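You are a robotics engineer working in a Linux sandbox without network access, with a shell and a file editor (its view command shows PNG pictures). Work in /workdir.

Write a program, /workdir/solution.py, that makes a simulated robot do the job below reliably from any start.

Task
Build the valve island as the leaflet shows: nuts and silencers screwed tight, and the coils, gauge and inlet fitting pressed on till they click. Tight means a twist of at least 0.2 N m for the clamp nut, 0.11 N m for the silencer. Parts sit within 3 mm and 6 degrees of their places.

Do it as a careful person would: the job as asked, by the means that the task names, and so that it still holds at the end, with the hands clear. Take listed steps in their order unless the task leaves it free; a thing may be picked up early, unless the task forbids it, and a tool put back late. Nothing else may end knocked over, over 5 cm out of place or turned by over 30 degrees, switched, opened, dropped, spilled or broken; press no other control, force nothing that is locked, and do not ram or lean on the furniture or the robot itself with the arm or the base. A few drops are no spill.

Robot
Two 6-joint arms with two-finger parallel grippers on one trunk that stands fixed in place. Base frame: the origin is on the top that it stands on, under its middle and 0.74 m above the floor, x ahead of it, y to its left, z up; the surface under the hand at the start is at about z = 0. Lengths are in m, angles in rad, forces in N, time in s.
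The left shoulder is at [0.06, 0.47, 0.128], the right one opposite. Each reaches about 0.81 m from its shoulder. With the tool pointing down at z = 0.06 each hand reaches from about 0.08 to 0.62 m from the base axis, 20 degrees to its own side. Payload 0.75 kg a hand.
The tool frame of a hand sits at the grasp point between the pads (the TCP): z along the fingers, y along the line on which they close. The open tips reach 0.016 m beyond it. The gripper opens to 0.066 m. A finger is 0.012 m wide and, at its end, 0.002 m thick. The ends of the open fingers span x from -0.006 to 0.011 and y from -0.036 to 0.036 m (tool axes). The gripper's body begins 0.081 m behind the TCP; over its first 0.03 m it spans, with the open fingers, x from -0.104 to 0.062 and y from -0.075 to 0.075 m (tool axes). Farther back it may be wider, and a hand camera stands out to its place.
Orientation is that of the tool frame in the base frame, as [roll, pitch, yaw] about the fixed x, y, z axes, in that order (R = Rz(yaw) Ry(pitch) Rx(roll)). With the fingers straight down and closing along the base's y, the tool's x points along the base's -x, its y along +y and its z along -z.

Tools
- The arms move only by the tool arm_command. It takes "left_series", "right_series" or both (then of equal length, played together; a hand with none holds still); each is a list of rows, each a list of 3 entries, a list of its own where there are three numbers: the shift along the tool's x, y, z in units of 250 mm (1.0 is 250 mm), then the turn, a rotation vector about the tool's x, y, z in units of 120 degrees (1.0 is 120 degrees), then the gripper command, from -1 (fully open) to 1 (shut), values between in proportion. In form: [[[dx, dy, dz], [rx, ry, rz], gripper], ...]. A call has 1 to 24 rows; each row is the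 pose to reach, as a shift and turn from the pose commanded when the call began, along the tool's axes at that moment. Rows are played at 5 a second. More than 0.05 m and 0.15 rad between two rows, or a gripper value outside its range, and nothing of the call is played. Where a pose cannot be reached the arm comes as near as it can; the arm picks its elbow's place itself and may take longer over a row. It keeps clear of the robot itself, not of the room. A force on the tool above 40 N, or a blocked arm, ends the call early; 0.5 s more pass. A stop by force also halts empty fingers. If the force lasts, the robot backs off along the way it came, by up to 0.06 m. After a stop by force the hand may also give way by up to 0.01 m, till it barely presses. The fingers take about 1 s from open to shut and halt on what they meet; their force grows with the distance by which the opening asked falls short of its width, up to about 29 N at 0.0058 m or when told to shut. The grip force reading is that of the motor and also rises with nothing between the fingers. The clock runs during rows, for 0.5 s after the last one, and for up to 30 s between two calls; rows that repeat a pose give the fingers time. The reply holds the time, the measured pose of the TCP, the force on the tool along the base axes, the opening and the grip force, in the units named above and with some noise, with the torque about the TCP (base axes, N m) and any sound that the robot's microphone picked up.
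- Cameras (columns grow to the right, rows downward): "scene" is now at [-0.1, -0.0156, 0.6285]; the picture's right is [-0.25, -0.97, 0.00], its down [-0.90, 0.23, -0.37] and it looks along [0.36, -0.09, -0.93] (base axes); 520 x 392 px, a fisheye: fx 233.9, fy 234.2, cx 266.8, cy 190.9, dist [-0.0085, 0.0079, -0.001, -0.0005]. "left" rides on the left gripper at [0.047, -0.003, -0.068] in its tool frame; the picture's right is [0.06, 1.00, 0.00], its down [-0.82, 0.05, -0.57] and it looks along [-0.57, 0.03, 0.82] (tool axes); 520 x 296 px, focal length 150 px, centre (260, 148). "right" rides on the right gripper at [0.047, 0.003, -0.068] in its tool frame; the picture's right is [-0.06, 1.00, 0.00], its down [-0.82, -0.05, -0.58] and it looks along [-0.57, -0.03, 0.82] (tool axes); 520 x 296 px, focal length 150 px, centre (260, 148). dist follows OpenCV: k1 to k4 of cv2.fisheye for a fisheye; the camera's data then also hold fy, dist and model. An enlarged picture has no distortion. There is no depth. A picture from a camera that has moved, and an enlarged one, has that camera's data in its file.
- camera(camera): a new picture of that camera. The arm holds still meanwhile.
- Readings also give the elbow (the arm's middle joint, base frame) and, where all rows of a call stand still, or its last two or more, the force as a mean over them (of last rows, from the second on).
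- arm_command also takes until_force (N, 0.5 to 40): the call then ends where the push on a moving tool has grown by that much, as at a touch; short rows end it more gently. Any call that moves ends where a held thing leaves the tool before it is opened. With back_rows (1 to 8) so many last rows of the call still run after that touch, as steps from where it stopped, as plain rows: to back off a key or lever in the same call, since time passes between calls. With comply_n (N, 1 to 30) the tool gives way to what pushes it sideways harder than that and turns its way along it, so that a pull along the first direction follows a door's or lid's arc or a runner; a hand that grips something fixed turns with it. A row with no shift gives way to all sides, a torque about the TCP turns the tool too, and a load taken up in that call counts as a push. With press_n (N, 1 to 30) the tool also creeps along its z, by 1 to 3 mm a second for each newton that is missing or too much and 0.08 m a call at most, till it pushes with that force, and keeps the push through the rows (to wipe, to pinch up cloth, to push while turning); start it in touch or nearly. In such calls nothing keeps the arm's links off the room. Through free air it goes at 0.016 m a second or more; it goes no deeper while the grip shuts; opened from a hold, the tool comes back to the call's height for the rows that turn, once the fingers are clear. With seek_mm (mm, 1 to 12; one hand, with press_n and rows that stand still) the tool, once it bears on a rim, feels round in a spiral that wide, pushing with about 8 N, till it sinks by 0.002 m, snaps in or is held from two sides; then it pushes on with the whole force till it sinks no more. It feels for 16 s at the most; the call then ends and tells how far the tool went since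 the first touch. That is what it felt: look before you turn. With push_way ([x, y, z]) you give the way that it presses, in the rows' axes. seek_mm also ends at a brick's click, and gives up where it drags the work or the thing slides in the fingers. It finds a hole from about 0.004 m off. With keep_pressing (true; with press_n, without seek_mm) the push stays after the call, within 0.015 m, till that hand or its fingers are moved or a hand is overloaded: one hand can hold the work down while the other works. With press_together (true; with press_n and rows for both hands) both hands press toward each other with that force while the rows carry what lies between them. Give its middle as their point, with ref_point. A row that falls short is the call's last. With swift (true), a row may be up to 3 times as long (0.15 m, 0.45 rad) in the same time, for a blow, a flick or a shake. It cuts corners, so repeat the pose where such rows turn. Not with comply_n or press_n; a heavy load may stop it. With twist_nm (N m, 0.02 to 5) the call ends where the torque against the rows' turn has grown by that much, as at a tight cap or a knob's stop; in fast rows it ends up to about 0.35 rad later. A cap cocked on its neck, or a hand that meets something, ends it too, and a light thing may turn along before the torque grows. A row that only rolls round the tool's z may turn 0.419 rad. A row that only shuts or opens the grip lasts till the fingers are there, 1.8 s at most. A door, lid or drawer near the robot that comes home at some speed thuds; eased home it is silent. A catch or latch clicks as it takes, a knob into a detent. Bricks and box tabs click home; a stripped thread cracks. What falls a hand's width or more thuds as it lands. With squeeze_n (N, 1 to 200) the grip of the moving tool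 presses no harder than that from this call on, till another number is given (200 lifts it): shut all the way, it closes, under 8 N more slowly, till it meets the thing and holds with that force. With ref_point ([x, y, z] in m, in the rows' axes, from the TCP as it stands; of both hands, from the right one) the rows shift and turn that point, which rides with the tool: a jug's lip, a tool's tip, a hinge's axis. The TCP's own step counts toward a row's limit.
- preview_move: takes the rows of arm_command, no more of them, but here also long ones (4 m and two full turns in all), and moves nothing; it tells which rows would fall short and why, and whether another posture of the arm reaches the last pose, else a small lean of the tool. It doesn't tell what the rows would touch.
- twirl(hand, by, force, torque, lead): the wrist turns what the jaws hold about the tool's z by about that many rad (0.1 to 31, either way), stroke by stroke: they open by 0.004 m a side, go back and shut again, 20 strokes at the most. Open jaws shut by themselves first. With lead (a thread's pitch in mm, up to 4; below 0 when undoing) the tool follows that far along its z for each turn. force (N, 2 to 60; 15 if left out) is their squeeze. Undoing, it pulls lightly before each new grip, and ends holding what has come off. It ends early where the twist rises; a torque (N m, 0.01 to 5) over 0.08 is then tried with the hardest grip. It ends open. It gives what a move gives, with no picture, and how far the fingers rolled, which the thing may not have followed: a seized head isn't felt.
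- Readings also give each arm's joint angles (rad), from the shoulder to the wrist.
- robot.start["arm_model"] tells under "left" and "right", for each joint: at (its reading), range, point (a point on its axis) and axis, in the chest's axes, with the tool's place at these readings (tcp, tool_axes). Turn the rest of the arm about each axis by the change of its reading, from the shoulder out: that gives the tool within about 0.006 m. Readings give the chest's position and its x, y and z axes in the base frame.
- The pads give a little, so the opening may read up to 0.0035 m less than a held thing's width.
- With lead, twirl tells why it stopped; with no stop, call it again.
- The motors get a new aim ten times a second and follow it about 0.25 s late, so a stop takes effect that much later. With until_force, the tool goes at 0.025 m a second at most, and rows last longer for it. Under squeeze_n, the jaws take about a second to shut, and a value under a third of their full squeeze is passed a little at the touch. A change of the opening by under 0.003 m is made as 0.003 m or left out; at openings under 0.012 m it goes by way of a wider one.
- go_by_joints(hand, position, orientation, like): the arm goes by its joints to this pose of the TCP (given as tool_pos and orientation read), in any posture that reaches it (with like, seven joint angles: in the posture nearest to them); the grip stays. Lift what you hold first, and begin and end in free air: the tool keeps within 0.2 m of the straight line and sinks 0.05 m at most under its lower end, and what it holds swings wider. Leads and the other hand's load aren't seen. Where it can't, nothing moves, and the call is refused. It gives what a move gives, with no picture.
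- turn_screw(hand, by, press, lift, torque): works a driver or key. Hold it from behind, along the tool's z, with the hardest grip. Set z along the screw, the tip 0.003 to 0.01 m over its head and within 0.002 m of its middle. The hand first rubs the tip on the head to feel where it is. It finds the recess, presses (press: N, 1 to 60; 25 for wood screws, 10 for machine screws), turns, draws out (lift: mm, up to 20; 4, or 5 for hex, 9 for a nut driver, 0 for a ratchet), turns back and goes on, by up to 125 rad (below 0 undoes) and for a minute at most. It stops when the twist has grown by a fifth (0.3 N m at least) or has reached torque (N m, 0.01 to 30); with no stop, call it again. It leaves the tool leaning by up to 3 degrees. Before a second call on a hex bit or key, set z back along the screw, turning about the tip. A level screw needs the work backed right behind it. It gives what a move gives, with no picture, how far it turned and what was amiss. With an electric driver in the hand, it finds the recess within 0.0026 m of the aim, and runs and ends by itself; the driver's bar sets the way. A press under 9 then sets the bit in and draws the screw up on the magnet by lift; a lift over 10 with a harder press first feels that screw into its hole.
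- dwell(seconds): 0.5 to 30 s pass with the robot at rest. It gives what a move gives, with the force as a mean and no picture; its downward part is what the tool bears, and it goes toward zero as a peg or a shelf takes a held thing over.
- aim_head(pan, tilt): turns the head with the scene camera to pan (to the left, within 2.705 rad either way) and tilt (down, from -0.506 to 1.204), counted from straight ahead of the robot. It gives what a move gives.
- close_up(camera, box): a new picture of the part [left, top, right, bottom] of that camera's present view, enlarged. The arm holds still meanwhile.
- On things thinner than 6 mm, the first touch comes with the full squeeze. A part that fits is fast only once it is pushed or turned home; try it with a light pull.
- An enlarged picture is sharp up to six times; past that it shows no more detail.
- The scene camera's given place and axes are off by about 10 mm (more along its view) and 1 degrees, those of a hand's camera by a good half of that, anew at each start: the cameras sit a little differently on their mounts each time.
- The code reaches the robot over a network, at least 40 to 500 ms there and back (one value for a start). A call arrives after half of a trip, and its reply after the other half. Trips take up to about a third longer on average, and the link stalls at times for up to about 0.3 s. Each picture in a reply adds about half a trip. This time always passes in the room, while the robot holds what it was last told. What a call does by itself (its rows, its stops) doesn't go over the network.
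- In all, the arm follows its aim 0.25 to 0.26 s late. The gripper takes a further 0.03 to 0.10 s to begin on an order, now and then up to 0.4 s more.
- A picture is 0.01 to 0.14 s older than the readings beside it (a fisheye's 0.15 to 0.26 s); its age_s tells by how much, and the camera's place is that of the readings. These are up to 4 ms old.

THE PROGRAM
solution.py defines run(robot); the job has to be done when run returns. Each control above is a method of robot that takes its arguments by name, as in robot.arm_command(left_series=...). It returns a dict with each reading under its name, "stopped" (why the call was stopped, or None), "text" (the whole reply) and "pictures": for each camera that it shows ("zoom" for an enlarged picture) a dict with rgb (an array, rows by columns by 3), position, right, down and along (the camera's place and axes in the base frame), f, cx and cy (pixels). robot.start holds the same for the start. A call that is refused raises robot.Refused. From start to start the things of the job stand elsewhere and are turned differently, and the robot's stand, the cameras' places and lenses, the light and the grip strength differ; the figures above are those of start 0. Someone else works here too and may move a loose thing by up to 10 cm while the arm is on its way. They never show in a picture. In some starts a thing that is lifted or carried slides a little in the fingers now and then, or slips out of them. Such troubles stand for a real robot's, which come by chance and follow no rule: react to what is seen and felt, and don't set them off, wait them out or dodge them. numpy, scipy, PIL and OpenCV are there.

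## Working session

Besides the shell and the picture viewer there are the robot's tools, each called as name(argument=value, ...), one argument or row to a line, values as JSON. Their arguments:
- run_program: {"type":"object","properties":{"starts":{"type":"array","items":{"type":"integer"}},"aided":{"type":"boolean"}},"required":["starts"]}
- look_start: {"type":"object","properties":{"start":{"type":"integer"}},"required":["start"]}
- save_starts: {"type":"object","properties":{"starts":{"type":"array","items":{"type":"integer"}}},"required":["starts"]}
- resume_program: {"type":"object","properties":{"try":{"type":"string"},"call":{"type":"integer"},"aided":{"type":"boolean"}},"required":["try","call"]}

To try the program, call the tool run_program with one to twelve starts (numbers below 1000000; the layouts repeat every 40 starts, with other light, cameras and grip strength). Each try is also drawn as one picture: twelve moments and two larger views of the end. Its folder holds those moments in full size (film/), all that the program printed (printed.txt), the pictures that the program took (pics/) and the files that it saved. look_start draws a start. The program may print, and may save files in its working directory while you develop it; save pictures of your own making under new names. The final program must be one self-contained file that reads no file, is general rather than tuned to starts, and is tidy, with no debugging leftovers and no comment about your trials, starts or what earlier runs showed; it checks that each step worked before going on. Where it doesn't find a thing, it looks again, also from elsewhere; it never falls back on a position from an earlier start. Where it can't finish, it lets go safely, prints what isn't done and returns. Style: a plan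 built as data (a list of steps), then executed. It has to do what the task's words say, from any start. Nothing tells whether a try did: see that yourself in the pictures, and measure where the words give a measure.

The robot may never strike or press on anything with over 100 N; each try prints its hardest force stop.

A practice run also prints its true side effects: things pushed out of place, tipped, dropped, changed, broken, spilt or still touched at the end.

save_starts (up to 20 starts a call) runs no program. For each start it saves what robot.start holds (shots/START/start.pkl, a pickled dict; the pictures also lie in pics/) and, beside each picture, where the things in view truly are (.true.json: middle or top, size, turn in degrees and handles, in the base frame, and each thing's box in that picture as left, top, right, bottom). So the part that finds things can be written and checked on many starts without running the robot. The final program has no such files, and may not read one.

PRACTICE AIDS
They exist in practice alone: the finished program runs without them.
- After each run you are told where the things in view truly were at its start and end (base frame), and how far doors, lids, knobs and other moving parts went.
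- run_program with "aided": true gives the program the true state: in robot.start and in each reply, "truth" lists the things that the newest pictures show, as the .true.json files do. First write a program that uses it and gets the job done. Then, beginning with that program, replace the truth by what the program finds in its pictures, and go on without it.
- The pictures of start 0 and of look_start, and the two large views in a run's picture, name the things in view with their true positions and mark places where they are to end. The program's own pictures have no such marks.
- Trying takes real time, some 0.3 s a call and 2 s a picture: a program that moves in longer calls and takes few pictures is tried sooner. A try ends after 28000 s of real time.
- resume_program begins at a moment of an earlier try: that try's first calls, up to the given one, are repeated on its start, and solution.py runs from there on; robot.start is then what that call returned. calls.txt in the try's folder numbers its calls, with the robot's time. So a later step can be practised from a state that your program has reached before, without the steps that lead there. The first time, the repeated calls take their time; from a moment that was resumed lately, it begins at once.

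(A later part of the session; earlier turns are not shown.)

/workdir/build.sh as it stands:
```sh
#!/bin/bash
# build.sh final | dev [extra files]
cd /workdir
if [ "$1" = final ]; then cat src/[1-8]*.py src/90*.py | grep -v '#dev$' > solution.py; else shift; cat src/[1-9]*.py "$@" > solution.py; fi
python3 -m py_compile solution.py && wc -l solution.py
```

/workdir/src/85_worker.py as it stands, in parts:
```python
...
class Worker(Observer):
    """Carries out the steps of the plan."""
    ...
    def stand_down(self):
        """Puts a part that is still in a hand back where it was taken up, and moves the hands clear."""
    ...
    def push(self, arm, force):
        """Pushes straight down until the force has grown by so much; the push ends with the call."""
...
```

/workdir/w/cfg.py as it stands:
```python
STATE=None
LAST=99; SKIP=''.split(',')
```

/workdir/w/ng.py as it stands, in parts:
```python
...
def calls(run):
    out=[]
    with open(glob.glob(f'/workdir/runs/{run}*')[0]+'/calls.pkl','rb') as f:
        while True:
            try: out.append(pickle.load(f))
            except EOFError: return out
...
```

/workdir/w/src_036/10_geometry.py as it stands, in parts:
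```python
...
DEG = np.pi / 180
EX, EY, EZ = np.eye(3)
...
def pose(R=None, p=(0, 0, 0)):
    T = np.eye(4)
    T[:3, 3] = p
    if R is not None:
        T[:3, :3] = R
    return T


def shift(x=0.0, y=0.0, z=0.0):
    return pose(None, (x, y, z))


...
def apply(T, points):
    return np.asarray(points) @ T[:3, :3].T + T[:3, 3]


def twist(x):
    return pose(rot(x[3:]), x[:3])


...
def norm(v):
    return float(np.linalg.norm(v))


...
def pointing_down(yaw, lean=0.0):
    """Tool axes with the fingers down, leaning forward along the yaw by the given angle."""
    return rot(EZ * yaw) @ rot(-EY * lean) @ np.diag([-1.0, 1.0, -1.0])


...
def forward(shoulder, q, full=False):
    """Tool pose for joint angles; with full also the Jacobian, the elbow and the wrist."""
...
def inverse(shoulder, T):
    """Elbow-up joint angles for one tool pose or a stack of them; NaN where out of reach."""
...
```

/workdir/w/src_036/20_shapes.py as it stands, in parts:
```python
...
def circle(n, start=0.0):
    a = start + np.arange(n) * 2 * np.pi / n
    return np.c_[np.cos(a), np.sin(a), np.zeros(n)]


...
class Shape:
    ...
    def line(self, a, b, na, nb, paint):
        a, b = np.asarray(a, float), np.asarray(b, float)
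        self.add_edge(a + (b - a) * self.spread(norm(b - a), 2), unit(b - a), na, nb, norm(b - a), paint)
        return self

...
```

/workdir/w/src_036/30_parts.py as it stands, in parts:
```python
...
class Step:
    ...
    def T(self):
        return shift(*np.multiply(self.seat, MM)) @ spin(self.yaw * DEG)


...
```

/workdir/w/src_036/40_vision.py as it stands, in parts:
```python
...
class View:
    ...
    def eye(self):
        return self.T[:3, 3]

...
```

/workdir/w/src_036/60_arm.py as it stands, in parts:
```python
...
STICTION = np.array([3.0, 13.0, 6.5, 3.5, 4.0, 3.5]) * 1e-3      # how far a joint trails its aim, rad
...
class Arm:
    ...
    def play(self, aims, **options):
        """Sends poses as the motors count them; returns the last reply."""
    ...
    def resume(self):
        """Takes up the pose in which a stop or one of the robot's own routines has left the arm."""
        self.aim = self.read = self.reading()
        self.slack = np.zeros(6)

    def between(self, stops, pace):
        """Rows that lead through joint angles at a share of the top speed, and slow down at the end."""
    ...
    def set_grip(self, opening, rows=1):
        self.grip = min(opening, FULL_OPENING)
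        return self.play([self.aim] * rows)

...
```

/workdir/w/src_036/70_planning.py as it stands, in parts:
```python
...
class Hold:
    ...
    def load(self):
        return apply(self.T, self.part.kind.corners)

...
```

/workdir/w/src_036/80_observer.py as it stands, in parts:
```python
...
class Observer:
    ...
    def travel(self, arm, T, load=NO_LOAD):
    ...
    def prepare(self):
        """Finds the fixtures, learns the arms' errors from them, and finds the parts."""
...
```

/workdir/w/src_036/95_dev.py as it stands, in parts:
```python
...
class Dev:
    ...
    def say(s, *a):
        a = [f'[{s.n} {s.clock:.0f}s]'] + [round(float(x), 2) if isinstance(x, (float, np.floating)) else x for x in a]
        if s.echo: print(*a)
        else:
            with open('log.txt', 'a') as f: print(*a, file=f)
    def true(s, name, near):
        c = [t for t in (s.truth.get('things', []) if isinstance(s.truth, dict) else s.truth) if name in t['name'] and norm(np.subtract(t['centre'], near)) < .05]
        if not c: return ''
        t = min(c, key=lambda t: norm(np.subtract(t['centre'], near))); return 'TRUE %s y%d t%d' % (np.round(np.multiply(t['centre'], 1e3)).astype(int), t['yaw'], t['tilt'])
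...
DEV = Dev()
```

```bash
cd /workdir; cat w/lib.py | head -20; cat > w/kfit.py <<'E'
import pickle,glob,re,sys,numpy as np
src=''.join(open(f'/workdir/src/{f}').read() for f in ('10_geometry.py',))
exec(src)
np.set_printoptions(precision=3,suppress=True,linewidth=200)
SH={'left':np.array([.06,.47,.128]),'right':np.array([.06,-.47,.128])}
def rd(r,s): return pose(Rotation.from_euler('xyz',r[s+'_orientation']).as_matrix(),r[s+'_tool_pos'])
def tau(r,s):
    q=inverse(SH[s],rd(r,s)); J=forward(SH[s],q,True)[1]
    return q,J.T@np.r_[r[s+'_ft_force'],r[s+'_wrist_torque']]
for d in sorted(glob.glob('/workdir/runs/037*'))[:6]:
    C=[]
    with open(d+'/calls.pkl','rb') as f:
        try:
            while True: C.append(pickle.load(f))
        except EOFError: pass
    for s in ('left','right'):
        X=[];Y=[];prev=None
        for c,a,r in C:
            if s+'_ft_force' not in r: continue
            if c=='arm_command' and s+'_series' in a and prev is not None and not r['stopped'] and len(a)==1 and 'reach' not in r['text']:
                row=a[s+'_series'][-1]; x=np.r_[np.array(row[0])*.25,np.array(row[1])*120*DEG]
                if norm(x[:3])<.02 and norm(x[3:])<.1 and norm(x[:3])>.001:
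                    q0,t0=tau(prev,s); q1,t1=tau(r,s)
                    dq=inverse(SH[s],rd(prev,s)@twist(x))-q0
                    X.append(dq-(q1-q0)); Y.append(t1-t0)
            if c=='arm_command' or c=='dwell': prev=r
        X=np.array(X);Y=np.array(Y); ok=np.isfinite(X).all(1)&np.isfinite(Y).all(1); X=X[ok];Y=Y[ok]
        K=(X*Y).sum(0)/(X*X).sum(0); 
        print(d[-7:],s,len(X),K,np.array([np.corrcoef(X[:,j],Y[:,j])[0,1] for j in range(6)]))
E
python3 w/kfit.py
```

```text
import glob
for _f in sorted(glob.glob('/workdir/src/[1-9]*.py'))+['/workdir/w/dbg.py']: exec(compile(open(_f).read(),_f,'exec'))
start80 left 79 [   7.806  -65.152 -124.234    1.99   -59.101    1.073] [ 0.061 -0.603 -0.519  0.046 -0.322  0.114]
start80 right 296 [ -28.022  -80.161 -153.131  -13.813  -25.695   -1.572] [-0.197 -0.634 -0.703 -0.27  -0.16  -0.169]
start81 left 129 [ -31.477  -87.555 -116.444   -7.64   -37.194   -1.088] [-0.194 -0.579 -0.56  -0.164 -0.244 -0.137]
start81 right 204 [ -24.11   -97.311 -135.174   -4.608  -49.785   -1.567] [-0.195 -0.659 -0.572 -0.132 -0.314 -0.226]
start82 left 154 [ -24.731  -98.386 -141.284   -9.436  -23.44    -2.382] [-0.171 -0.53  -0.521 -0.247 -0.165 -0.304]
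start82 right 215 [ -23.848  -66.278 -139.633  -13.133  -25.104   -3.299] [-0.183 -0.546 -0.568 -0.279 -0.133 -0.329]
start83 left 87 [ -38.243  -57.996 -154.881   -5.366  -18.299    0.827] [-0.187 -0.482 -0.556 -0.138 -0.068  0.084]
start83 right 329 [  -4.177  -95.344 -154.964   -6.699  -33.32    -0.773] [-0.077 -0.593 -0.641 -0.188 -0.231 -0.148]
start84 left 172 [ -14.584  -96.118 -162.011   -8.715  -74.444   -1.816] [-0.126 -0.65  -0.572 -0.203 -0.356 -0.246]
start84 right 201 [ -33.227  -84.79  -152.716  -12.582  -17.361   -0.377] [-0.233 -0.652 -0.633 -0.236 -0.116 -0.05 ]
start85 left 283 [ -32.002  -85.03  -154.272  -11.051  -16.623   -0.322] [-0.311 -0.601 -0.701 -0.215 -0.128 -0.041]
start85 right 88 [ -47.41   -68.072 -132.179  -26.351  -12.981   -0.845] [-0.493 -0.523 -0.608 -0.432 -0.085 -0.081]
```

```bash
cd /workdir; python3 - <<'E'
s=open('/workdir/w/kfit.py').read()
s=s.replace("K=(X*Y).sum(0)/(X*X).sum(0); ","K=(Y*Y).sum(0)/(X*Y).sum(0); AX.append(X); AY.append(Y)").replace("for d in sorted","AX=[];AY=[]\nfor d in sorted").replace("[:6]:",":").replace("        print(d[-7:]","        0 and print(d[-7:]")
s+='''
X=np.vstack(AX);Y=np.vstack(AY)
import cv2
im=np.full((600,900,3),255,np.uint8)
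for j in range(6):
    sx=np.percentile(np.abs(X[:,j]),99.5); sy=np.percentile(np.abs(Y[:,j]),99.5)
    ox,oy=150+300*(j%3),150+300*(j//3)
    for x,y in zip(X[:,j],Y[:,j]):
        if abs(x)<sx*1.1 and abs(y)<sy*1.1: cv2.circle(im,(int(ox+x/sx*130),int(oy-y/sy*130)),1,(0,0,0),-1)
    cv2.putText(im,f'{sx*1e3:.1f}mrad {sy:.2f}Nm',(ox-140,oy-135),0,.5,(0,0,255))
    print(j,(Y[:,j]**2).sum()/(X[:,j]*Y[:,j]).sum())
cv2.imwrite('/workdir/w/c2.png',im)
'''
open('/workdir/w/kfit.py','w').write(s)
E
python3 w/kfit.py
```

```text
0 -678.8945680489545
1 -257.0170400559227
2 -447.54655871208206
3 -226.62603280990203
4 -1013.091134064822
5 -57.09830390962295
```

View /workdir/w/c2.png

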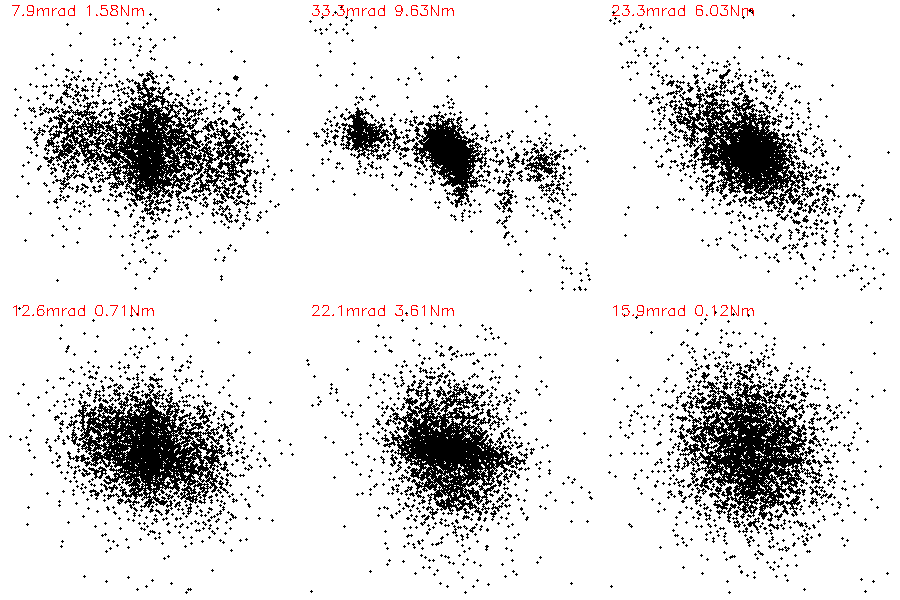

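```bash
cd /workdir; python3 - <<'E'
import json,glob
S={}
for f in glob.glob('shots/0/**/*.true.json',recursive=True):
    J=json.load(open(f)); J=J.get('things',J) if isinstance(J,dict) else J
    for t in J: S[(t['name'],*t.get('centre',t.get('middle',[0])))]=1
print([k for k in S if k[2]<-.2])
E
grep -n "MOST_SLANT" src/*.py | head -3; cat w/x14.py; sed -n '/^def plan_hop/,/^def drag_holds/p' src/70_planning.py; sed -n '/^class Routes/,/^def plan_hop/p' src/70_planning.py
```

```text
[('solenoid coil', 0.478, -0.252, 0.013), ('solenoid coil', 0.416, -0.261, 0.013), ('clamp nut', 0.377, -0.403, 0.008), ('silencer', 0.24, -0.4, 0.009)]
src/70_planning.py:9:MOST_SLANT = {"lay": 38 * DEG, "press": 12 * DEG, "screw": 5 * DEG, None: np.pi}
src/70_planning.py:181:    use = (lean < 62 * DEG) & (roll < 0.3) & (lowest > 0) & (grasps.slant <= MOST_SLANT[finish])
src/85_worker.py:240:            if distance < 6 * MM and angle < 8 * DEG and slant < MOST_SLANT[step.finish if spot.final else None]:
class X(Worker):
    def down(s): return (s.hold.arm.tool[:3,:3].T@-EZ).tolist()
    def S(s,spot,step,seat,mm):
        arm=s.hold.arm; arm.play([arm.aim]*2,press_n=8,seek_mm=mm,push_way=s.down()); s.push(arm,1)
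    def S4(s,*a): s.S(*a,4)
    def S2(s,*a): s.S(*a,2)
    def P(s,spot,step,seat,force=2):
        arm=s.hold.arm; arm.resume(); c=arm.read.copy(); c[:2,3]+=(seat-s.hold.pose)[:2,3]
        for r0,r1 in ((.3,1.2),(1.2,2.),(2.,2.8)):
            c[2,3]=arm.read[2,3]; k=np.arange(21); r=np.linspace(r0,r1,21)*MM
            aims=[shift(a*np.cos(b*.9),a*np.sin(b*.9))@c for a,b in zip(r,k)]+[c]*3
            arm.play(aims,press_n=force,push_way=s.down()); DEV.say("spiral",DEV.mmdeg(inv(seat)@s.hold.pose),arm.force)
            if s.height_over(seat)<spot.slide-1.5*MM: break
        s.push(arm,1)
    def R(s,spot,step,seat):
        arm=s.hold.arm; hold=s.hold
        for dx in (0,.8,-.8,1.6,-1.6):
            ex,ey=unit(arm.tool[:3,0]*(1,1,0)),arm.tool[:3,1]
            T=s.goal_for(shift(*(ex*dx*MM+EZ*(spot.slide+1.5*MM)))@seat)
            if dx: arm.line(shift(z=3*MM)@arm.tool,.1,hold=1,free=False); arm.settle(T,hold.T[:3,3],across=.5*MM,along=3*MM,yaw=.05,tries=2)
            arm.resume(); c=arm.read.copy()
            aims=[c]*3+[shift(*(ey*2.3*MM*np.sin(k*2*np.pi/16)))@c for k in range(17)]+[c]*3
            arm.play(aims,press_n=3,push_way=s.down()); DEV.say("sweep",dx,DEV.mmdeg(inv(seat)@hold.pose),arm.force)
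            if s.height_over(seat)<spot.slide-1.5*MM: break
        s.push(arm,1)
def run(robot):
  try:
    w=X(robot); w.prepare(); DEV.save(w); step=PLAN[19]; rng=np.random.default_rng(int(w.bench.manifold[0,3]*1e6)); k=int(rng.integers(4))
    w.bench.installed.append(Part(KINDS['silencer'],PLAN[1].T)) if 0 else None
    for trial in range(30):
      try:
        if w.hold is None: w.fetch(step)
        hold=w.hold; spot=w.carry(step)
        if spot.final:
            arm=hold.arm; rad=arm.outward(spot.T)[0]; c=[(abs(w.goal_for(spot.T@spin(j*60*DEG))[:3,0]@EY),-j*j,j) for j in range(-2,4) if np.isfinite(arm.effort(w.goal_for(spot.T@spin(j*60*DEG))))]
            j=max((round(a,1),b,j) for a,b,j in c)[2]
            if j: hold.spot=spot=replace(spot,T=spot.T@spin(j*60*DEG)); spot=w.carry(step)
        if not spot.final: w.put_down(spot); w.release(); hold.part.T=spot.T; continue
        w.hover(w.seat_in(w.view,spot,step),spot.slide+6.5*MM)
        seat=w.seat_in(w.look_at_load(spot),spot,step); e=rng.normal(size=2)*.75*MM
        off=shift(*e)@seat; w.hover(off,spot.slide+4*MM); before=hold.T.copy(); op=hold.arm.opening; name='direct'
        ok=w.enters(spot,step,off,0); at=hold.arm.tool[:3,:3].T@(hold.pose-seat)[:3,3]/MM
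        if not ok:
            k+=1; name=STRAT[k%len(STRAT)]; getattr(w,name)(spot,step,off)
            felt=shift(*(hold.pose-seat)[:2,3])@seat; ok=w.enters(spot,step,felt,0)
        end=hold.arm.tool[:3,:3].T@(hold.pose-seat)[:3,3]/MM
        regrasp=ok and end[2]>-2.5 and trial%2==0
        if regrasp:
            arm=hold.arm; T=hold.pose; arm.set_grip(.03); z=rng.choice([30,34,38.5])*MM; G=pose(pointing_down(0)*0+swing(arm.tool[:3,2],-EZ)@arm.tool[:3,:3],seat[:3,3]+EZ*(z+MM)); arm.line(shift(z=4*MM)@G,.2,hold=1); arm.line(G,.1,hold=2); arm.set_grip(0); hold.T=inv(arm.tool)@pose(swing(T[:3,2],EZ)@T[:3,:3],seat[:3,3]+EZ*MM)
        hold.arm.line(w.goal_for(shift(z=spot.slide+.018)@shift(*(hold.pose-seat)[:2,3])@seat),.15,hold=2,free=False); w.check_hold(); w.look_at_load(spot)
        DEV.say("OUTCOME",name,ok,"at",at,"end",end,"pivot",np.arccos(min((-EZ if regrasp else before[:3,2])@hold.T[:3,2],1))/DEG,"hold",before[:3,3]/MM,np.arcsin(before[0,2])/DEG, np.arctan2(before[1,0],before[1,1])/DEG%60,op/MM)
        hold.spot=spot if hold.T[2,2]<-.98 else None
      except TROUBLES as e: DEV.say("SETBACK",e if isinstance(e,Setback) else traceback.format_exc()); w.recover(step)
    w.stand_down()
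  except Exception: DEV.say("CRASH",traceback.format_exc())
def plan_hop(arms, bench, part, step, banned=(), earlier=None, hold=None):
    """The first pick and place on the best way that takes a part, which may be in a hand already, to its seat."""
    (grasps, roll), around, seat = grasps_for(part, hold), Surroundings(bench, part), bench.manifold @ step.T
    count, here, landmarks = len(grasps.T), Spot(part.T), apply(bench.manifold, LANDMARKS)
    spots = [Spot(seat @ S, step.slide * MM, True, landmarks) for S in part.kind.symmetries]
    seats, costs = len(spots), np.array([reach_costs(arms, grasps, spot, step.finish) for spot in spots])
    picks, checked, favoured = reach_costs(arms, grasps, here), set(), np.zeros(len(arms) * count, bool)
    if earlier is not None:
        alike = np.einsum("nij,ij->n", grasps.T[:, :3, :3], earlier.grasp[:3, :3]) > 2.9
        favoured = np.concatenate([alike & (arm is earlier.arm) for arm in arms])
        picks += 2.5 * ~favoured
    if hold is not None:
        present = (arms.index(hold.arm) + 1) * count - 1 - np.arange(len(FALLS))
        picks[:], picks[present] = np.inf, 0
        checked.update((None, column) for column in present)

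    def surcharge(index, column):
        """What obstacles and earlier mishaps add to the cost of a hold at a spot; it is charged once."""
        if (index, column) in checked:
            return 0.0
        checked.add((index, column))
        arm, k = arms[column // count], column % count
        T = (here if index is None else spots[index]).T @ grasps.T[k]
        opening = grasps.width[k] + (3 if index is not None and index < seats else 6) * MM
        return 5 * times_refused(banned, arm, T) + around.crowding(arm, T, opening, index is None and favoured[column])

    routes, direct = Routes(costs, seats), not part.fast
    while True:
        column = (picks + routes.to_go).argmin()
        total = picks[column] + routes.to_go[column]
        if direct and total > REGRASP_COST:
            stations = [Spot(T @ spin(-roll)) for T in around.free_poses(part.kind)]
            stations += [Spot(seat @ spin(k * 15 * DEG), step.slide * MM, False, landmarks) for k in range(24 * step.in_port)]
            spots, direct = spots + stations, False
            costs = np.vstack([costs] + [reach_costs(arms, grasps, s) + 1.5 * (s.slide == 0) for s in stations])
            routes = Routes(costs, seats)
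        elif not np.isfinite(total):
            raise Setback(f"no hand can bring the {part.kind.name} to its place")
        elif (None, column) not in checked:
            picks[column] += surcharge(None, column)
        else:
            chain = routes.chain(column)
            extras = [surcharge(*pair) for pair in chain]
            if sum(extras) < 0.3:
                arm, k = divmod(column, count)
                DEV.say("hop", part.kind.name, arms[arm].side, "cost", total, "legs", len(chain) // 2 + 1, "slant", grasps.slant[k] / DEG, "checked", len(checked), DEV.mmdeg(part.T), "->", DEV.mmdeg(spots[chain[0][0]].T))  #dev
                return Hop(arms[arm], grasps.T[k], grasps.width[k], spots[chain[0][0]], total)
            for pair, extra in zip(chain, extras):
                costs[pair] += extra
            routes = Routes(costs, seats)


def drag_holds(part):
class Routes:
    """The cheapest ways on to a seat for each hold; of the spots the first are seats, the rest way stations."""

    def __init__(self, costs, seats):
        self.useful = np.flatnonzero(np.isfinite(costs).any(0))
        self.seats, table = seats, costs[:, self.useful].T.copy()
        self.levels = [(table[:, :seats].min(1), table[:, :seats].argmin(1), None)]
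        stations = table[:, seats:]
        for _ in range(3 if stations.size else 0):
            onward = stations + self.levels[-1][0][:, None]
            via = stations + onward.min(0) + REGRASP_COST
            self.levels.append((via.min(1), seats + via.argmin(1), onward.argmin(0)))
        self.to_go = np.full(costs.shape[1], np.inf)
        self.to_go[self.useful] = np.min([level[0] for level in self.levels], 0)

    def chain(self, hold):
        """The (spot, hold) pairs at which the part is put down and taken up again on the way."""
        row, pairs = np.searchsorted(self.useful, hold), []
        depth = np.argmin([level[0][row] for level in self.levels])
        for _, spots, next_rows in self.levels[depth::-1]:
            spot = spots[row]
            pairs.append((spot, self.useful[row]))
            if next_rows is not None:
                row = next_rows[spot - self.seats]
                pairs.append((spot, self.useful[row]))
        return pairs


def grasps_for(part, hold):
    """The part's grasps, with those of a round part turned to suit the way it lies or is held."""
    roll = 0.0
    if part.kind.shape.rolls and hold is not None:
        closing, fingers = inv(hold.T)[:2, 1:3].T
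        roll = np.arctan2(closing[1], closing[0]) + np.pi * (closing[0] * fingers[1] < closing[1] * fingers[0])
    elif part.kind.shape.rolls and abs(part.T[2, 2]) < 0.98:
        roll = np.arctan2(part.T[2, 0], -part.T[2, 1])
    grasps = GRASPS[part.kind].turned(spin(roll))
    return (grasps if hold is None else grasps.plus(hold)), roll


def plan_hop(arms, bench, part, step, banned=(), earlier=None, hold=None):
```

```bash
cd /workdir; cat > w/x15.py <<'E'
def run(robot):
  try:
    w=Worker(robot); w.prepare()
    for arm in w.arms:
      for r in (.25,.4,.53):
        P=[arm.shoulder*(1,1,0)+r*np.array([np.cos(a),np.sin(a),0]) for a in np.linspace(-.9,.9,30)]
        obst=np.array([p.middle for p in w.bench.loose]+[apply(w.bench.manifold,np.array([x,0,0])) for x in np.linspace(-.4,.4,17)])
        p=max(P,key=lambda p:min(np.linalg.norm((obst-p)[:,:2],axis=1).min(),.12)-.01*abs(p[1]))
        if np.linalg.norm((obst-p)[:,:2],axis=1).min()<.07: continue
        T=pose(pointing_down(np.arctan2(*(p-arm.shoulder)[1::-1])),p+EZ*.03)
        try: w.travel(arm,shift(z=.08)@T); arm.set_grip(0.); arm.line(T,.3,hold=2); w.push(arm,3); w.push(arm,3)
        except Setback as e: DEV.say(e); continue
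        arm.resume(); q0=arm.joints; J=forward(arm.shoulder,q0,True)[1]; g=-J[2]/250*[0,1,1,0,0,0]; s=np.sign(g)*STICTION
        e=np.eye(6)
        for dq in [g*8+s,g*16+s,g*24+s,g*30+s,g*30+s+e[4]*.02,g*30+s+e[4]*.04,g*30+s-e[4]*.02,g*30+s-e[4]*.04,g*30+s,g*30+s+e[3]*.04,g*30+s+e[3]*.08,g*30+s-e[3]*.04,g*30+s-e[3]*.08,g*30+s,g*30+s+e[0]*.015,g*30+s-e[0]*.015,g*30+s,g*15,g*0]:
            aims=arm.between([q0+dq],.1); rep=arm.play(aims+aims[-1:]*4)
            F=np.r_[arm.force,w.link.readings[arm.side+'_wrist_torque']]; J=forward(arm.shoulder,arm.joints,True)[1]
            DEV.say(arm.side,r,"lag",(q0+dq-arm.joints)*1e3,"tau",-J.T@F,"F",F[:3],"moved",(arm.read-forward(arm.shoulder,q0))[:3,3]*1e3,rep['stopped'] or '')
            if rep['stopped']: break
        arm.line(shift(z=.08)@arm.tool,.3,free=False); arm.set_grip(.066)
    w.stand_down()
  except Exception: DEV.say("CRASH",traceback.format_exc())
E
./build.sh dev w/cfg.py w/x15.py
```

```text
2934 solution.py
```

run_program(
  starts=[0],
  aided=true,
)

```text
start 0: the program ran to its end; ended at 329 s after 135 calls; force stops 5, the hardest at 53 N; side effects: none; picture: runs/038_start0/film.png
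truly, at the start (base frame, m): clamp bar middle [0.174, -0.081, 0.005], turned 59.0 degrees; seal plate middle [0.28, 0.237, 0.017], turned -90.0 degrees; blue valve middle [0.127, 0.08, 0.028], turned 42.0 degrees; seal plate middle [0.28, 0.189, 0.017], turned -90.0 degrees; red valve middle [0.377, 0.105, 0.028], turned -5.0 degrees; seal plate middle [0.28, 0.141, 0.017], turned -90.0 degrees; blue valve middle [0.441, 0.131, 0.028], turned -114.0 degrees; seal plate middle [0.28, 0.093, 0.017], turned -90.0 degrees; silver valve middle [0.632, 0.045, 0.028], turned 22.0 degrees; solenoid coil middle [0.448, 0.06, 0.013], turned 142.0 degrees; solenoid coil middle [0.478, -0.252, 0.013], turned -117.0 degrees; solenoid coil middle [0.41, -0.061, 0.013], turned 171.0 degrees; solenoid coil middle [0.416, -0.261, 0.013], turned -71.0 degrees; clamp nut middle [0.441, -0.138, 0.008], turned 73.0 degrees; clamp nut middle [0.377, -0.403, 0.008], turned 107.0 degrees; silencer middle [0.24, -0.4, 0.009], turned 142.0 degrees
truly, at the end (base frame, m): clamp bar middle [0.174, -0.081, 0.005], turned 59.0 degrees; seal plate middle [0.28, 0.237, 0.017], turned -90.0 degrees; blue valve middle [0.127, 0.08, 0.028], turned 42.0 degrees; seal plate middle [0.28, 0.189, 0.017], turned -90.0 degrees; red valve middle [0.377, 0.105, 0.028], turned -5.0 degrees; seal plate middle [0.28, 0.141, 0.017], turned -90.0 degrees; blue valve middle [0.441, 0.131, 0.028], turned -114.0 degrees; seal plate middle [0.28, 0.093, 0.017], turned -90.0 degrees; silver valve middle [0.632, 0.045, 0.028], turned 22.0 degrees; solenoid coil middle [0.448, 0.06, 0.013], turned 142.0 degrees; solenoid coil middle [0.478, -0.252, 0.013], turned -117.0 degrees; solenoid coil middle [0.41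, -0.061, 0.013], turned 171.0 degrees; solenoid coil middle [0.416, -0.261, 0.013], turned -71.0 degrees; clamp nut middle [0.441, -0.138, 0.008], turned 73.0 degrees; clamp nut middle [0.377, -0.403, 0.008], turned 107.0 degrees; silencer middle [0.24, -0.4, 0.009], turned 142.0 degrees
```

```bash
cd /workdir; grep "lag\|CRASH\|rror" runs/038*/log.txt | sed 's/^\[[0-9]* [0-9]*s\] //; s/  */ /g' | cut -c1-190 | head -70
```

```text
left 0.25 lag [-0.45 21.2 12. -0.02 0.12 -0.43] tau [-0.07 4.75 3.95 0.02 -0.3 0.03] F [-0.3 0.3 20.9] moved [-0.2 0.2 0. ] 
left 0.25 lag [ 1.21 28.55 18.48 -2.71 -0.03 3.09] tau [ 0.12 5.8 5.31 0.12 0.24 -0. ] F [ 0.6 -0.8 23.5] moved [-0.2 0.2 0. ] 
left 0.25 lag [ 1.21 35.67 24.75 -2.71 0.41 3.09] tau [-0.07 8.67 8.72 -0.09 0.51 -0.03] F [ 3.8 -1.1 35.5] moved [-0.2 0.2 -0.1] 
left 0.25 lag [-3.53 42.52 28.14 4.06 2.86 -6.36] tau [ 0.06 1.16 0.19 0.04 -0.43 0.01] F [-2.5 0.7 5.7] moved [-0.1 0.3 -0.1] stopped in row 3 (left hand): the force on the tool passed its 
left 0.4 lag [ 0.18 25.64 13.35 2.14 2.34 -3.02] tau [-0.51 6.5 2.92 -0.1 -0.64 0.06] F [-2.9 2.5 17.5] moved [ 0.1 -0.5 -0. ] 
left 0.4 lag [ 1.2 37.78 20.93 -0.23 2.14 -0.66] tau [-0.26 11.02 6.71 -0.07 -0.28 -0. ] F [ 0.3 0.6 29. ] moved [ 0.1 -0.5 -0. ] 
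left 0.4 lag [ 1.3 50.24 27.99 -0.23 2.29 -0.56] tau [-0.66 14.47 8.84 -0.36 -0.32 -0.02] F [ 0.8 1.6 38. ] moved [-0. -0.5 -0. ] 
left 0.4 lag [ 0.14 59.05 33.75 2.23 2.63 -1.11] tau [ 0.24 1.07 1.39 0.09 0.36 -0.02] F [ 2.1 -1.5 2.4] moved [ 0.1 -0.5 -0.1] stopped in row 5 (left hand): the force on the tool passed its
left 0.53 lag [-0.49 30.15 14.32 -0.55 -8.66 -0.34] tau [ 0.23 7.69 4. 0.1 -0.19 -0. ] F [-0.6 -0.2 15. ] moved [-1.6 1.2 0.1] 
left 0.53 lag [-0.67 46.85 22.86 -0.56 -8.52 -0.5 ] tau [-0.61 12.15 5.4 -0.3 -0.93 -0.01] F [-3.9 3.3 24.2] moved [-1.6 1.3 0.1] 
left 0.53 lag [-0.58 63.7 31.1 -0.56 -8.25 -0.42] tau [ 0. 17.58 10.17 0.01 0.37 -0. ] F [ 3. -1.5 33.5] moved [-1.7 1.3 0.1] 
left 0.53 lag [ 0.18 76.12 38.04 -2.62 -8.73 0.96] tau [ 0.46 19.43 9.09 0.17 -1.2 -0. ] F [-5.6 1.8 38.5] moved [-1.7 1.3 0.2] 
left 0.53 lag [-0.81 74.92 40.2 -0.41 8.46 -0.69] tau [ 0.04 18.53 11.11 -0.07 0.98 -0.06] F [ 3.9 -1.9 34.3] moved [-1.7 1.4 0.2] 
left 0.53 lag [-0.87 73.58 42.97 -0.26 25.03 -0.8 ] tau [-0.33 17.68 12.54 -0.18 2.67 -0.01] F [10.9 -4.7 30.7] moved [-1.7 1.4 0.3] 
left 0.53 lag [ -0.36 70.35 48.16 -2.09 -40.05 0.23] tau [ 0.5 -0.57 -1.35 0.14 -0.77 -0.04] F [-4.6 1.3 -0.4] moved [-1.5 1.4 0.1] stopped in row 6 (left hand): the force on the tool passed
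right 0.25 lag [-2.75 19.7 13.49 3.21 -6.13 -2.29] tau [ 0.17 4.45 5.16 -0.08 0.81 -0.01] F [ 2.7 -3.8 16.1] moved [-0.6 1.1 -0.2] 
right 0.25 lag [-2.75 27.61 20.03 3.21 -6.13 -2.29] tau [0.1 5.26 4.98 0.08 0.59 0.09] F [ 0.7 -1.8 19.2] moved [-0.6 1.1 -0.2] 
right 0.25 lag [-2.45 35.41 26.23 3.2 -5.69 -1.96] tau [-0.01 7.32 7.78 -0.03 1. 0.1 ] F [ 3.4 -4.1 27. ] moved [-0.7 1.1 -0.3] 
right 0.25 lag [-2.45 41.34 31.14 3.2 -5.69 -1.96] tau [-0.06 8.34 8.56 -0.09 1.03 0.11] F [ 3.4 -3.8 30.8] moved [-0.7 1.1 -0.3] 
right 0.25 lag [-2.45 41.34 31.14 3.2 14.31 -1.96] tau [ 0.28 8.68 10.38 0.01 2.26 0.09] F [ 5.6 -8. 28.9] moved [-0.7 1.1 -0.3] 
right 0.25 lag [-1.03 39.77 33.74 0.91 27.14 0.74] tau [-0.14 7.25 10.95 -0.08 3.44 0.16] F [ 10.4 -11. 20.3] moved [-1. 1.5 -0.1] 
right 0.25 lag [ -2.64 42.44 31.54 0.74 -31.26 -0.67] tau [ 0.06 1.1 0.68 0.01 -0.05 0.01] F [-0.7 0.4 4.3] moved [-0.9 2. 0.1] stopped in row 6 (right hand): the force on the tool passed it
right 0.4 lag [ 1.98 26.03 13.19 -4.88 1.48 4.84] tau [-0.01 6.1 3.98 -0.05 0.29 0.04] F [ 0.7 -0.1 14.6] moved [-0. 0. -0.1] 
right 0.4 lag [ 1.02 38.91 20.37 -2.5 2.01 2.55] tau [-0.05 10.16 7.21 -0.14 0.57 0.05] F [ 3.6 -0.3 24.6] moved [-0.1 0. -0.2] 
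right 0.4 lag [ 1.02 51.49 27.97 -2.51 2.29 2.57] tau [-0.12 13.85 8.67 -0.16 0.26 0.11] F [ 0.7 0. 33.9] moved [-0.1 0. -0.3] 
right 0.4 lag [ 0.72 62.28 32.91 -5.03 3.85 3.8 ] tau [ 0.4 1.1 -0.22 0.16 -0.45 -0.01] F [-3.2 -0.7 3.2] moved [ 0.1 0.5 -0. ] stopped in row 5 (right hand): the force on the tool passed it
right 0.53 lag [ 2.61 8.2 18.77 -3.45 -9.55 -0.07] tau [-0.44 3.07 1.81 -0.16 0.43 -0. ] F [-0.5 0.8 4.9] moved [ -2.9 -1.3 -10.4] 
right 0.53 lag [ 1.63 14.9 20.82 -2.16 -7.26 -0.25] tau [-0.45 3.96 1.58 -0.18 -0.41 -0. ] F [-2.6 0.3 7.8] moved [ -5.6 -1.6 -17.7] 
right 0.53 lag [ 1.63 31.63 29.85 -2.16 -7.02 -0.24] tau [-0.52 9.04 4.48 -0.32 -0.27 0. ] F [-1.9 0.6 17.2] moved [ -5.6 -1.6 -17.8] 
right 0.53 lag [ 1.63 44.15 36.6 -2.17 -6.78 -0.22] tau [-0.14 11.85 5.94 -0.17 -0.38 0.05] F [-1.7 -0.2 22.7] moved [ -5.6 -1.6 -17.9] 
right 0.53 lag [ 2.53 42.7 39.49 -4.02 9.61 1.93] tau [-0.12 11.06 6.87 -0.26 0.94 0.06] F [ 3.5 1. 19.6] moved [ -5.6 -1.7 -17.8] 
right 0.53 lag [ 2.66 41.14 41.66 -3.67 20.01 1.37] tau [-0.06 10.95 8.91 -0.17 2.74 0.06] F [12.3 2.9 17.5] moved [ -7. -2.1 -17.9] 
right 0.53 lag [ 2.08 42.65 37.93 -2.79 -35.71 0.84] tau [-0.4 14.97 6.94 -0.45 -1.3 -0.03] F [-3.5 0. 30. ] moved [ -7.1 -2. -18.2] 
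right 0.53 lag [ 2.14 46.44 30.72 -3.09 -47.25 0.49] tau [-0.19 16.47 5.48 -0.19 -3.31 0.04] F [-12.6 -2.7 35.1] moved [ -7.1 -2. -18.3] 
right 0.53 lag [ 2.34 48.31 28.02 -3.16 -4.44 0.88] tau [ 0.28 11.08 4.87 0.09 -0.91 0.07] F [-4.4 -1.7 21.8] moved [ -7.1 -2.1 -18.1] 
right 0.53 lag [13.82 46.29 31.27 7.77 -8.46 4.61] tau [ 1.08 11.39 4.34 0.32 -1.54 0.04] F [-6.9 -3.8 23.1] moved [ -6.8 -2.4 -17.8] 
right 0.53 lag [27.99 46.42 29.96 13.24 -8.9 6.65] tau [ 1.91 12.91 6.61 0.54 -0.4 0.13] F [-0.2 -4.1 24.9] moved [ -6.6 -3.1 -17.4] 
right 0.53 lag [-10.16 43.16 37.25 -11.65 -14.67 -4.14] tau [-1.18 12.65 6.25 -0.64 -0.6 -0.05] F [-2.3 1.9 24.6] moved [ -7.3 -1.7 -18.4] 
right 0.53 lag [-24.84 44.06 34.51 -14.59 -11.85 -2.11] tau [-2.31 13.1 7.3 -0.93 -0.01 -0.06] F [ 0.9 4.9 25. ] moved [ -7.6 -1.3 -18.8] 
right 0.53 lag [ -0.34 44.15 35.81 3.69 -13.18 4.93] tau [-0.18 13.14 6.57 -0.08 -0.48 0.12] F [-1.8 -0.3 25.3] moved [ -7.1 -2. -18.1] 
right 0.53 lag [ 14.71 44.24 35.65 3.56 -13.01 3.02] tau [ 0.9 15.45 8.78 0.16 0.14 0.1 ] F [ 3.4 -1.2 29.3] moved [ -7.1 -2. -18.1] 
right 0.53 lag [-12.37 45.07 34.24 -3.63 -10.83 6.91] tau [-1.18 11.67 4.7 -0.5 -1.37 0.07] F [-6.9 0.6 23.4] moved [ -6.9 -2.1 -18. ] 
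right 0.53 lag [ 2.59 45.32 33.43 -3.65 -10.26 6.9 ] tau [-0.15 14.55 8.43 -0.2 0.25 0.09] F [ 3.5 0.9 27.5] moved [ -7. -2.1 -18.1] 
right 0.53 lag [ 2.53 -0.54 13.48 -3.21 -14. -4.5 ] tau [-0.18 0.44 -0.53 -0.13 -0.57 -0.03] F [-3.6 -0.4 1.3] moved [ -6.8 -2.1 -17.7] 
right 0.53 lag [ 2.68 -29.91 7.92 -1.26 -11.02 -0.65] tau [ 0.09 -2.29 -0.63 0.05 0.64 -0.02] F [ 2.2 0.4 -5.1] moved [ -2.6 -1.7 -13.4] 
```

```bash
cd /workdir; for s in 82 84 85 86 89; do echo == $s; awk '/STEP 10 /{f=1} /STEP 11 /{f=0} f' runs/037_start$s/log.txt | grep "ends\|RESULT\|SETBACK\|  >\|gripped\|off" | sed 's/  */ /g' | cut -c1-150 | tail -n +4 | head -32; done
```

```text
== 82
[751 1188s] ends [-3.6 -2.82] [ 1.51 0.11 19.79 0.59 -0.24 0.02] TRUE [287 -49 98] y-90 t0
[756 1200s] ends [-6.9 -5.56] [ 1.71 0.1 16.77 -0.33 -0.42 0.03] TRUE [287 -49 94] y-90 t1
[763 1208s] off [ 1.52 0.01 4.93 -0.63 -0.17 0.18]
[767 1216s] RESULT clamp bar [ 0.05 0.44 5.28 0.86 -0.32 0.15] TRUE [287 -49 82] y-90 t1
[767 1216s] SETBACK the clamp bar does not sit at its place
[774 1232s] gripped 17.5 18.0 32.5
[778 1235s] off [-0.47 -0.18 3.57 -0.72 2.51 -0.09]
[782 1242s] RESULT clamp bar [-0.1 -0.1 6.83 -0.15 0.59 0.18] TRUE [286 -49 82] y-90 t0
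[782 1242s] SETBACK the clamp bar does not sit at its place
[788 1253s] gripped 17.5 18.0 32.9
[792 1255s] off [-0.26 -0.62 4.5 -0.2 1.96 -0.18]
[796 1262s] RESULT clamp bar [-0.33 -0.71 6.52 -0.14 0.5 0.23] TRUE [285 -49 82] y-90 t1
[796 1262s] SETBACK the clamp bar does not sit at its place
[802 1273s] gripped 17.5 18.0 32.7
[807 1277s] off [ 1.29 -0.15 -1.36 -0.1 1.07 0.25]
[811 1284s] RESULT clamp bar [ 0.03 -0.26 -0.7 -0.58 0. 0.28] TRUE [286 -50 75] y-90 t0
== 84
[602 898s] ends [-0.26 -2.64] [ 1.01 -2.07 21.55 -0.49 0.74 0.59] TRUE [288 2 98] y91 t0
[609 914s] ends [-0.12 -2.41] [ 1.94 -1.76 21.74 -0.37 0.71 0.24] TRUE [288 2 98] y90 t1
[616 931s] ends [ 0.06 -2.29] [ 1.97 -2.1 21.89 -1.07 0.73 0.3 ] TRUE [288 3 98] y90 t1
[622 947s] ends [-7.16 -9.85] [-0.22 -0.93 14.49 0.03 0.84 -0.03] TRUE [287 0 91] y90 t0
[627 952s] off [ 0.53 -0.26 6.01 0.36 0.56 0.04]
[631 958s] RESULT clamp bar [ 0.23 0.54 3.98 -0.49 -0.74 0.02] TRUE [287 1 82] y90 t1
[631 958s] SETBACK the clamp bar does not sit at its place
[639 976s] gripped 17.6 18.0 33.0
[644 981s] off [-0.07 -0.26 -0.86 -0.2 0.98 0.11]
[648 987s] RESULT clamp bar [-0.02 -0.23 -0.99 -0.55 -0.24 0.07] TRUE [286 1 75] y90 t0
== 85
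[488 815s] ends [-6.06 -1.84] [ 2.64 1.81 19.04 -0.91 -1.32 0.37] TRUE [285 149 89] y-90 t1
[493 826s] ends [-8.1 -6.18] [ 2.87 1.64 15.84 -0.65 -0.6 0.34] TRUE [285 149 86] y-90 t1
[499 833s] off [ 2.34 1.43 12.66 -0.66 -1.53 0.36]
[503 838s] RESULT clamp bar [ 0. -1.05 7.01 0.71 -1.03 0.07] TRUE [285 149 82] y-90 t0
[503 838s] SETBACK the clamp bar does not sit at its place
[511 857s] gripped 17.5 18.0 29.5
[518 862s] off [-0.81 0.51 -2.1 -0.04 1.04 0.09]
[522 870s] RESULT clamp bar [ 0.02 -0.22 -1.34 0.16 -1.04 0.2 ] TRUE [286 149 75] y-90 t0
== 86
[635 1014s] ends [-2.08 -2.43] [ 0.43 -0.48 20.74 -0.14 0.11 -0.2 ] TRUE [286 -4 98] y90 t1
[642 1031s] ends [-2.19 -2.56] [ 1.53 -0.07 20.62 0.22 0.11 0.28] TRUE [286 -5 98] y90 t0
[649 1048s] ends [-2.23 -2.56] [ 0.5 0.7 20.61 -0.58 0.1 0.23] TRUE [287 -4 98] y90 t1
[655 1065s] ends [-2.13 -2.56] [ 0.02 1.04 20.66 0.05 0.13 0.28] TRUE [287 -4 98] y90 t0
[658 1069s] off [-0.05 -1.99 38.6 -0.16 -0.1 -0.39]
[666 1079s] off [-0.88 0.24 28.38 -0.29 0.55 0.07]
[677 1103s] ends [-1.78 -1.73] [ 1.82 2.07 21.26 0.68 -0.02 -0.04] TRUE [288 -5 98] y90 t1
[684 1120s] ends [-1.89 -1.83] [ 0.72 2.24 21.15 0.95 -0.02 0.05] TRUE [288 -4 98] y90 t1
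[691 1139s] ends [-1.73 -1.79] [ 2.06 2.19 21.25 0.45 0.02 0.29] TRUE [288 -5 98] y90 t1
[699 1159s] ends [-1.6 -1.66] [ 1.08 2.08 21.38 1.24 0.02 0.73] TRUE [288 -4 98] y91 t1
[702 1163s] off [ 0.4 0.71 37.5 0.19 0.32 -0. ]
[706 1168s] off [ 0.87 1.36 28.78 0.03 -0.24 0.05]
[714 1186s] ends [-0.33 -1.78] [ 2.27 1.76 21.95 0.59 0.45 0.25] TRUE [288 -3 98] y90 t0
[721 1204s] ends [-0.46 -2. ] [ 2.22 1.41 21.78 0.77 0.48 0.6 ] TRUE [288 -3 98] y91 t0
[728 1222s] ends [-0.19 -1.89] [ 0.69 1.95 21.97 0.67 0.53 0.25] TRUE [288 -2 98] y90 t0
[736 1241s] ends [-0.06 -2.21] [ 2.11 1.38 21.87 1.12 0.67 0.61] TRUE [288 -2 98] y91 t1
[739 1245s] SETBACK the clamp bar does not go in
[743 1249s] off [ 0.36 0.3 42.11 0.57 -0.34 -0.08]
[749 1258s] off [-0.41 1.23 26.22 0.44 0.33 -0.08]
[759 1279s] ends [-0.43 -1.48] [ 2.36 1.99 22.06 0.61 0.33 0.33] TRUE [289 -3 98] y91 t0
[766 1296s] ends [-0.29 -1.66] [ 1.98 1.74 22.05 0.88 0.42 0.55] TRUE [288 -3 98] y91 t0
[774 1315s] ends [-0.11 -1.63] [ 3.3 2.57 22.16 0.61 0.47 0.4 ] TRUE [289 -4 98] y91 t0
[779 1329s] ends [-7.54 -9.14] [-0.08 0.23 14.66 0.26 0.5 -0.19] TRUE [287 -1 91] y90 t1
[784 1335s] off [ 0.29 0.45 6.31 -0.73 0.5 -0.1 ]
[788 1342s] RESULT clamp bar [ 0. -0.15 31.54 -0.48 0.22 -0.25] TRUE [287 -1 82] y90 t1
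[788 1342s] SETBACK the clamp bar does not sit at its place
[796 1362s] gripped 17.7 18.0 33.0
[801 1367s] off [-1.53 0.5 -0.38 -0.38 0.05 -0.01]
[805 1373s] RESULT clamp bar [-0. 0.33 -0.06 -0.58 0.21 0.14] TRUE [286 1 75] y90 t0
== 89
[734 1002s] ends [-5.66 -5.1 ] [-1.21 -0.55 17.62 -0.28 -0.18 -0.03] TRUE [ 236 -101 94] y-90 t1
[743 1014s] off [-1.33 -0.45 6.13 -0.55 -0.92 -0.09]
[747 1019s] RESULT clamp bar [ 0.24 0.13 5.84 -1.12 0.7 -0.3 ] TRUE [ 236 -101 82] y-90 t0
[747 1019s] SETBACK the clamp bar does not sit at its place
[756 1039s] gripped 17.6 18.0 33.6
[761 1044s] off [ 1.05 0.02 -0.91 0.83 -1.07 -0.2 ]
[765 1049s] RESULT clamp bar [ 0. -0.15 -0.51 -0.41 0.26 0.17] TRUE [ 236 -100 75] y-90 t0
```

```bash
cd /workdir; awk '/STEP 10 /{f=1} /STEP 11 /{f=0} f' runs/037_start86/log.txt | grep -v "lowered\|settled" | sed 's/  */ /g' | cut -c1-150 | head -24; python3 w/sh.py 037_start86 3 1 'held|island' 620 636; cp w/c.png w/c2.png; sed -n '/def sight_held/,/^    def [a-z_]*(/p' src/80_observer.py; sed -n '/def sight_island/,/^    def [a-z_]*(/p' src/80_observer.py
```

```text
[604 953s] STEP 10 clamp bar
[604 953s] hop clamp bar left cost 2.88 legs 1 slant 0.0 checked 59 [376.8 32.75 3.18 0.31 -2.77 107.42] -> [288.92 -2.25 69.83 0. 0. 89.57]
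[610 967s] eyelet [53 56 56 95 95 95 58 57 53] 0.95 [-0.66 0.06 -0.29 0.95 -0.36 0.16]
[610 967s] part clamp bar 0.93 [ 1.57 1.5 -2.96] low -0.09
[611 967s] neighbours 1 0.27 507.02 [-0.65 -1.23 -1.42] [-0.15 0.15 0.03]
[611 967s] hop clamp bar left cost 2.69 legs 1 slant 0.0 checked 15 [378.4 34.1 0.3 -1.03 -1.31 106.69] -> [288.92 -2.25 69.83 -0. -0. -90.43]
[614 974s] at grasp [-0.1 0.68 -3.55 -0.03 -0.36 0.12] [ 0.6 -1. 8. ]
[615 975s] at grasp [-1.22 0.56 -3.75 -0.03 -0.36 0.13] [-5.6 9.7 5.4]
[616 976s] gripped 17.7 18.0 32.8
[622 989s] eyelet [49 52 53 50 46 49 82 83 60 60 53 53 53 52 31] 0.83 [-0.74 0.15 -0.62 1.52 0.83 -0.09]
[623 989s] eyelet [77 77 74 87 89 89 60 60 54] 0.89 [ 1.27 0.08 -0.28 0.59 0.53 -0.09]
[623 989s] held 0.89 [-5.47 0.4 1.96] [ 1.27 -0.15 -0.09]
[623 989s] island 1 0.83 605.4 [ 0.53 -0.2 0.17] [ 0.15 0.28 -0.07]
[623 989s] off [-6.7 0.62 38.99 1.39 0.02 0.27]
[627 995s] eyelet [43 54 55 59 60 71 71 89 89 58 42 42 42 42 26] 0.89 [ 0.44 0.02 0.21 0.01 0.05 -0.05]
[627 995s] island 1 0.81 602.36 [ 0.38 -0.17 0.78] [-0.13 0.25 -0.12]
[627 995s] off [ 1.25 1.35 29.26 -0.05 0.08 -0.16]
[633 1014s] swayed [ True True] [ 0.54 -1.61 20.77 0.03 -0.71 -0.22] [ 1.7 -6.8 9.4]
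[635 1014s] eyelet [43 60 60 58 58 65 89 90 58 58 45 45 45 32 29] 0.9 [-0.06 -0.02 -0.07 -0.31 0.9 -0.07]
[635 1014s] ends [-2.08 -2.43] [ 0.43 -0.48 20.74 -0.14 0.11 -0.2 ] TRUE [286 -4 98] y90 t1
[640 1031s] swayed [ True True] [ 1.3 -1.23 20.89 0.51 -0.66 0.25] [ 0.6 -4.6 9. ]
[642 1031s] eyelet [39 57 59 59 65 65 89 89 57 57 45 45 45 29 29] 0.89 [-0.07 -0.05 -0.06 -0.41 0.86 0. ]
[642 1031s] ends [-2.19 -2.56] [ 1.53 -0.07 20.62 0.22 0.11 0.28] TRUE [286 -5 98] y90 t0
[647 1048s] swayed [ True True] [ 0.35 -0.69 21.17 0.01 -0.61 0.24] [ 1. -1.9 7.1]
3
    def sight_held(self, arm, view, hold, borne):
        """Measures anew how the part sits between the fingers; borne tells that it is down at its spot."""
        kind, view, fingers = hold.part.kind, view.at(arm.mount()), finger_solids(arm.opening + 0.001)
        tipped = self.sight_tipped(arm, view, hold, fingers, (0.12 if borne else 0.6) * MM) if kind.eyelets else None
        if tipped is not None and (borne or tipped.score > 0.86):
            hold.T = tipped.T
            return
        spread, pivot = [4 * MM, 1 * MM, 4 * MM, 2 * DEG, 6 * DEG, 4 * DEG], apply(inv(hold.T), EZ * 0.008)
        sight = unit(apply(hold.T, pivot) - view.eye)

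        def merit(fit):     # a pose that shows few edges is borne out more easily
            return fit.score + 0.2 * np.log(fit.seen + 1) - 0.12 * np.arccos(min(fit.T[:3, 2] @ hold.T[:3, 2], 1))

        starts = [hold.T @ spin(turn * DEG) for turn in ((0, 20, -20) if kind.turns == 6 and not borne else (0,))]
        fit = max((refine([view], kind.shape, T, (2.5, 1.8, 1.2, 0.8, 0.5, 0.4), spread, fingers, pivot) for T in starts), key=merit)
        for enough, turns in ((0.82, range(-30, 31, 6)), (0.58, [*range(-78, -30, 6), *range(36, 79, 6)])):
            if fit.score < enough:
                poses = [shift(*(sight * depth + EZ * 0.008)) @ spin(turn * DEG, EY) @ shift(z=-0.008) @ hold.T
                         for depth in (-0.005, 0, 0.005) for turn in turns]
                other = locate([view], kind.shape, pivot, poses, 0.012, 0.7 * MM, spread, fingers, 4, 0.4, sight)
                fit = other if merit(other) > merit(fit) + 0.02 else fit
        if kind.eyelets and fit.score > 0.4:
            fit = max(self.sight_eyelets(arm, view, kind, slid(fit.T), spread, fingers, pivot), tipped, key=lambda f: f.score + 0.04 * (f is tipped))
        views = [view]  #dev
        DEV.raw("held", views, fit, fingers, kind=kind.name, prior=hold.T, opening=arm.opening)  #dev
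        DEV.show("held", views[-1], kind.shape, fit, fingers)  #dev
        DEV.say("held", fit.score, (apply(fit.T, pivot) - apply(hold.T, pivot)) / MM, rotvec(fit.T @ inv(hold.T)) / DEG)  #dev
        if borne and kind.turns == 6:       # its corners do not stand out against the manifold
            fit.T[:3, :3] = swing(hold.T[:3, 2], fit.T[:3, 2]) @ hold.T[:3, :3]
        if fit.score > 0.45:
            hold.T = read_dial(view, kind, kind.nearest(fit.T, hold.T))

    def sight_tipped(self, arm, view, hold, fingers, play):
    def sight_island(self, arm, view, near, blockers):
        """The manifold's pose as this hand's camera has it, most exact near a point."""
        T, shape = self.bench.manifold, self.bench.island()
        pivot, blockers = apply(inv(T), near), np.concatenate([blockers, arm.fingers(view)])
        spread, views = [0.003] * 3 + [0.5 * DEG] * 3, [view]
        fit = refine(views, shape, arm.drift @ T, (3, 2.2, 1.4, 0.9, 0.6), spread, blockers, pivot, T)
        if fit.seen < 600:
            views.append(arm.look().at(view.T))
            fit = refine(views, shape, arm.drift @ T, (4, 3, 2, 1.2, 0.7), spread, blockers, pivot, T)
        if fit.edges < 0.7:
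            starts = [shift(*step) @ T for step in ball(np.zeros(3), 4 * MM)]
            fits = [refine(views, shape, U, (4, 3, 2, 1.2, 0.7), spread, blockers, pivot, T) for U in starts]
            fit = max(fits + [fit], key=lambda f: f.edges)
        DEV.raw("island", views, fit, blockers, installed=[(p.kind.name, p.T) for p in self.bench.installed], prior=T, pivot=pivot)  #dev
        DEV.show("island", view, shape, fit, blockers)  #dev
        DEV.say("island", len(views), fit.edges, fit.seen, (apply(fit.T, pivot) - near) / MM, rotvec(fit.T @ inv(T)) / DEG)  #dev
        if fit.edges < 0.45 or fit.edges * fit.seen < 60:
            raise Setback("the manifold is not seen well enough")
        arm.drift = fit.T @ inv(T)
        return fit.T

    def sight_loose(self, arm, part, step):
```

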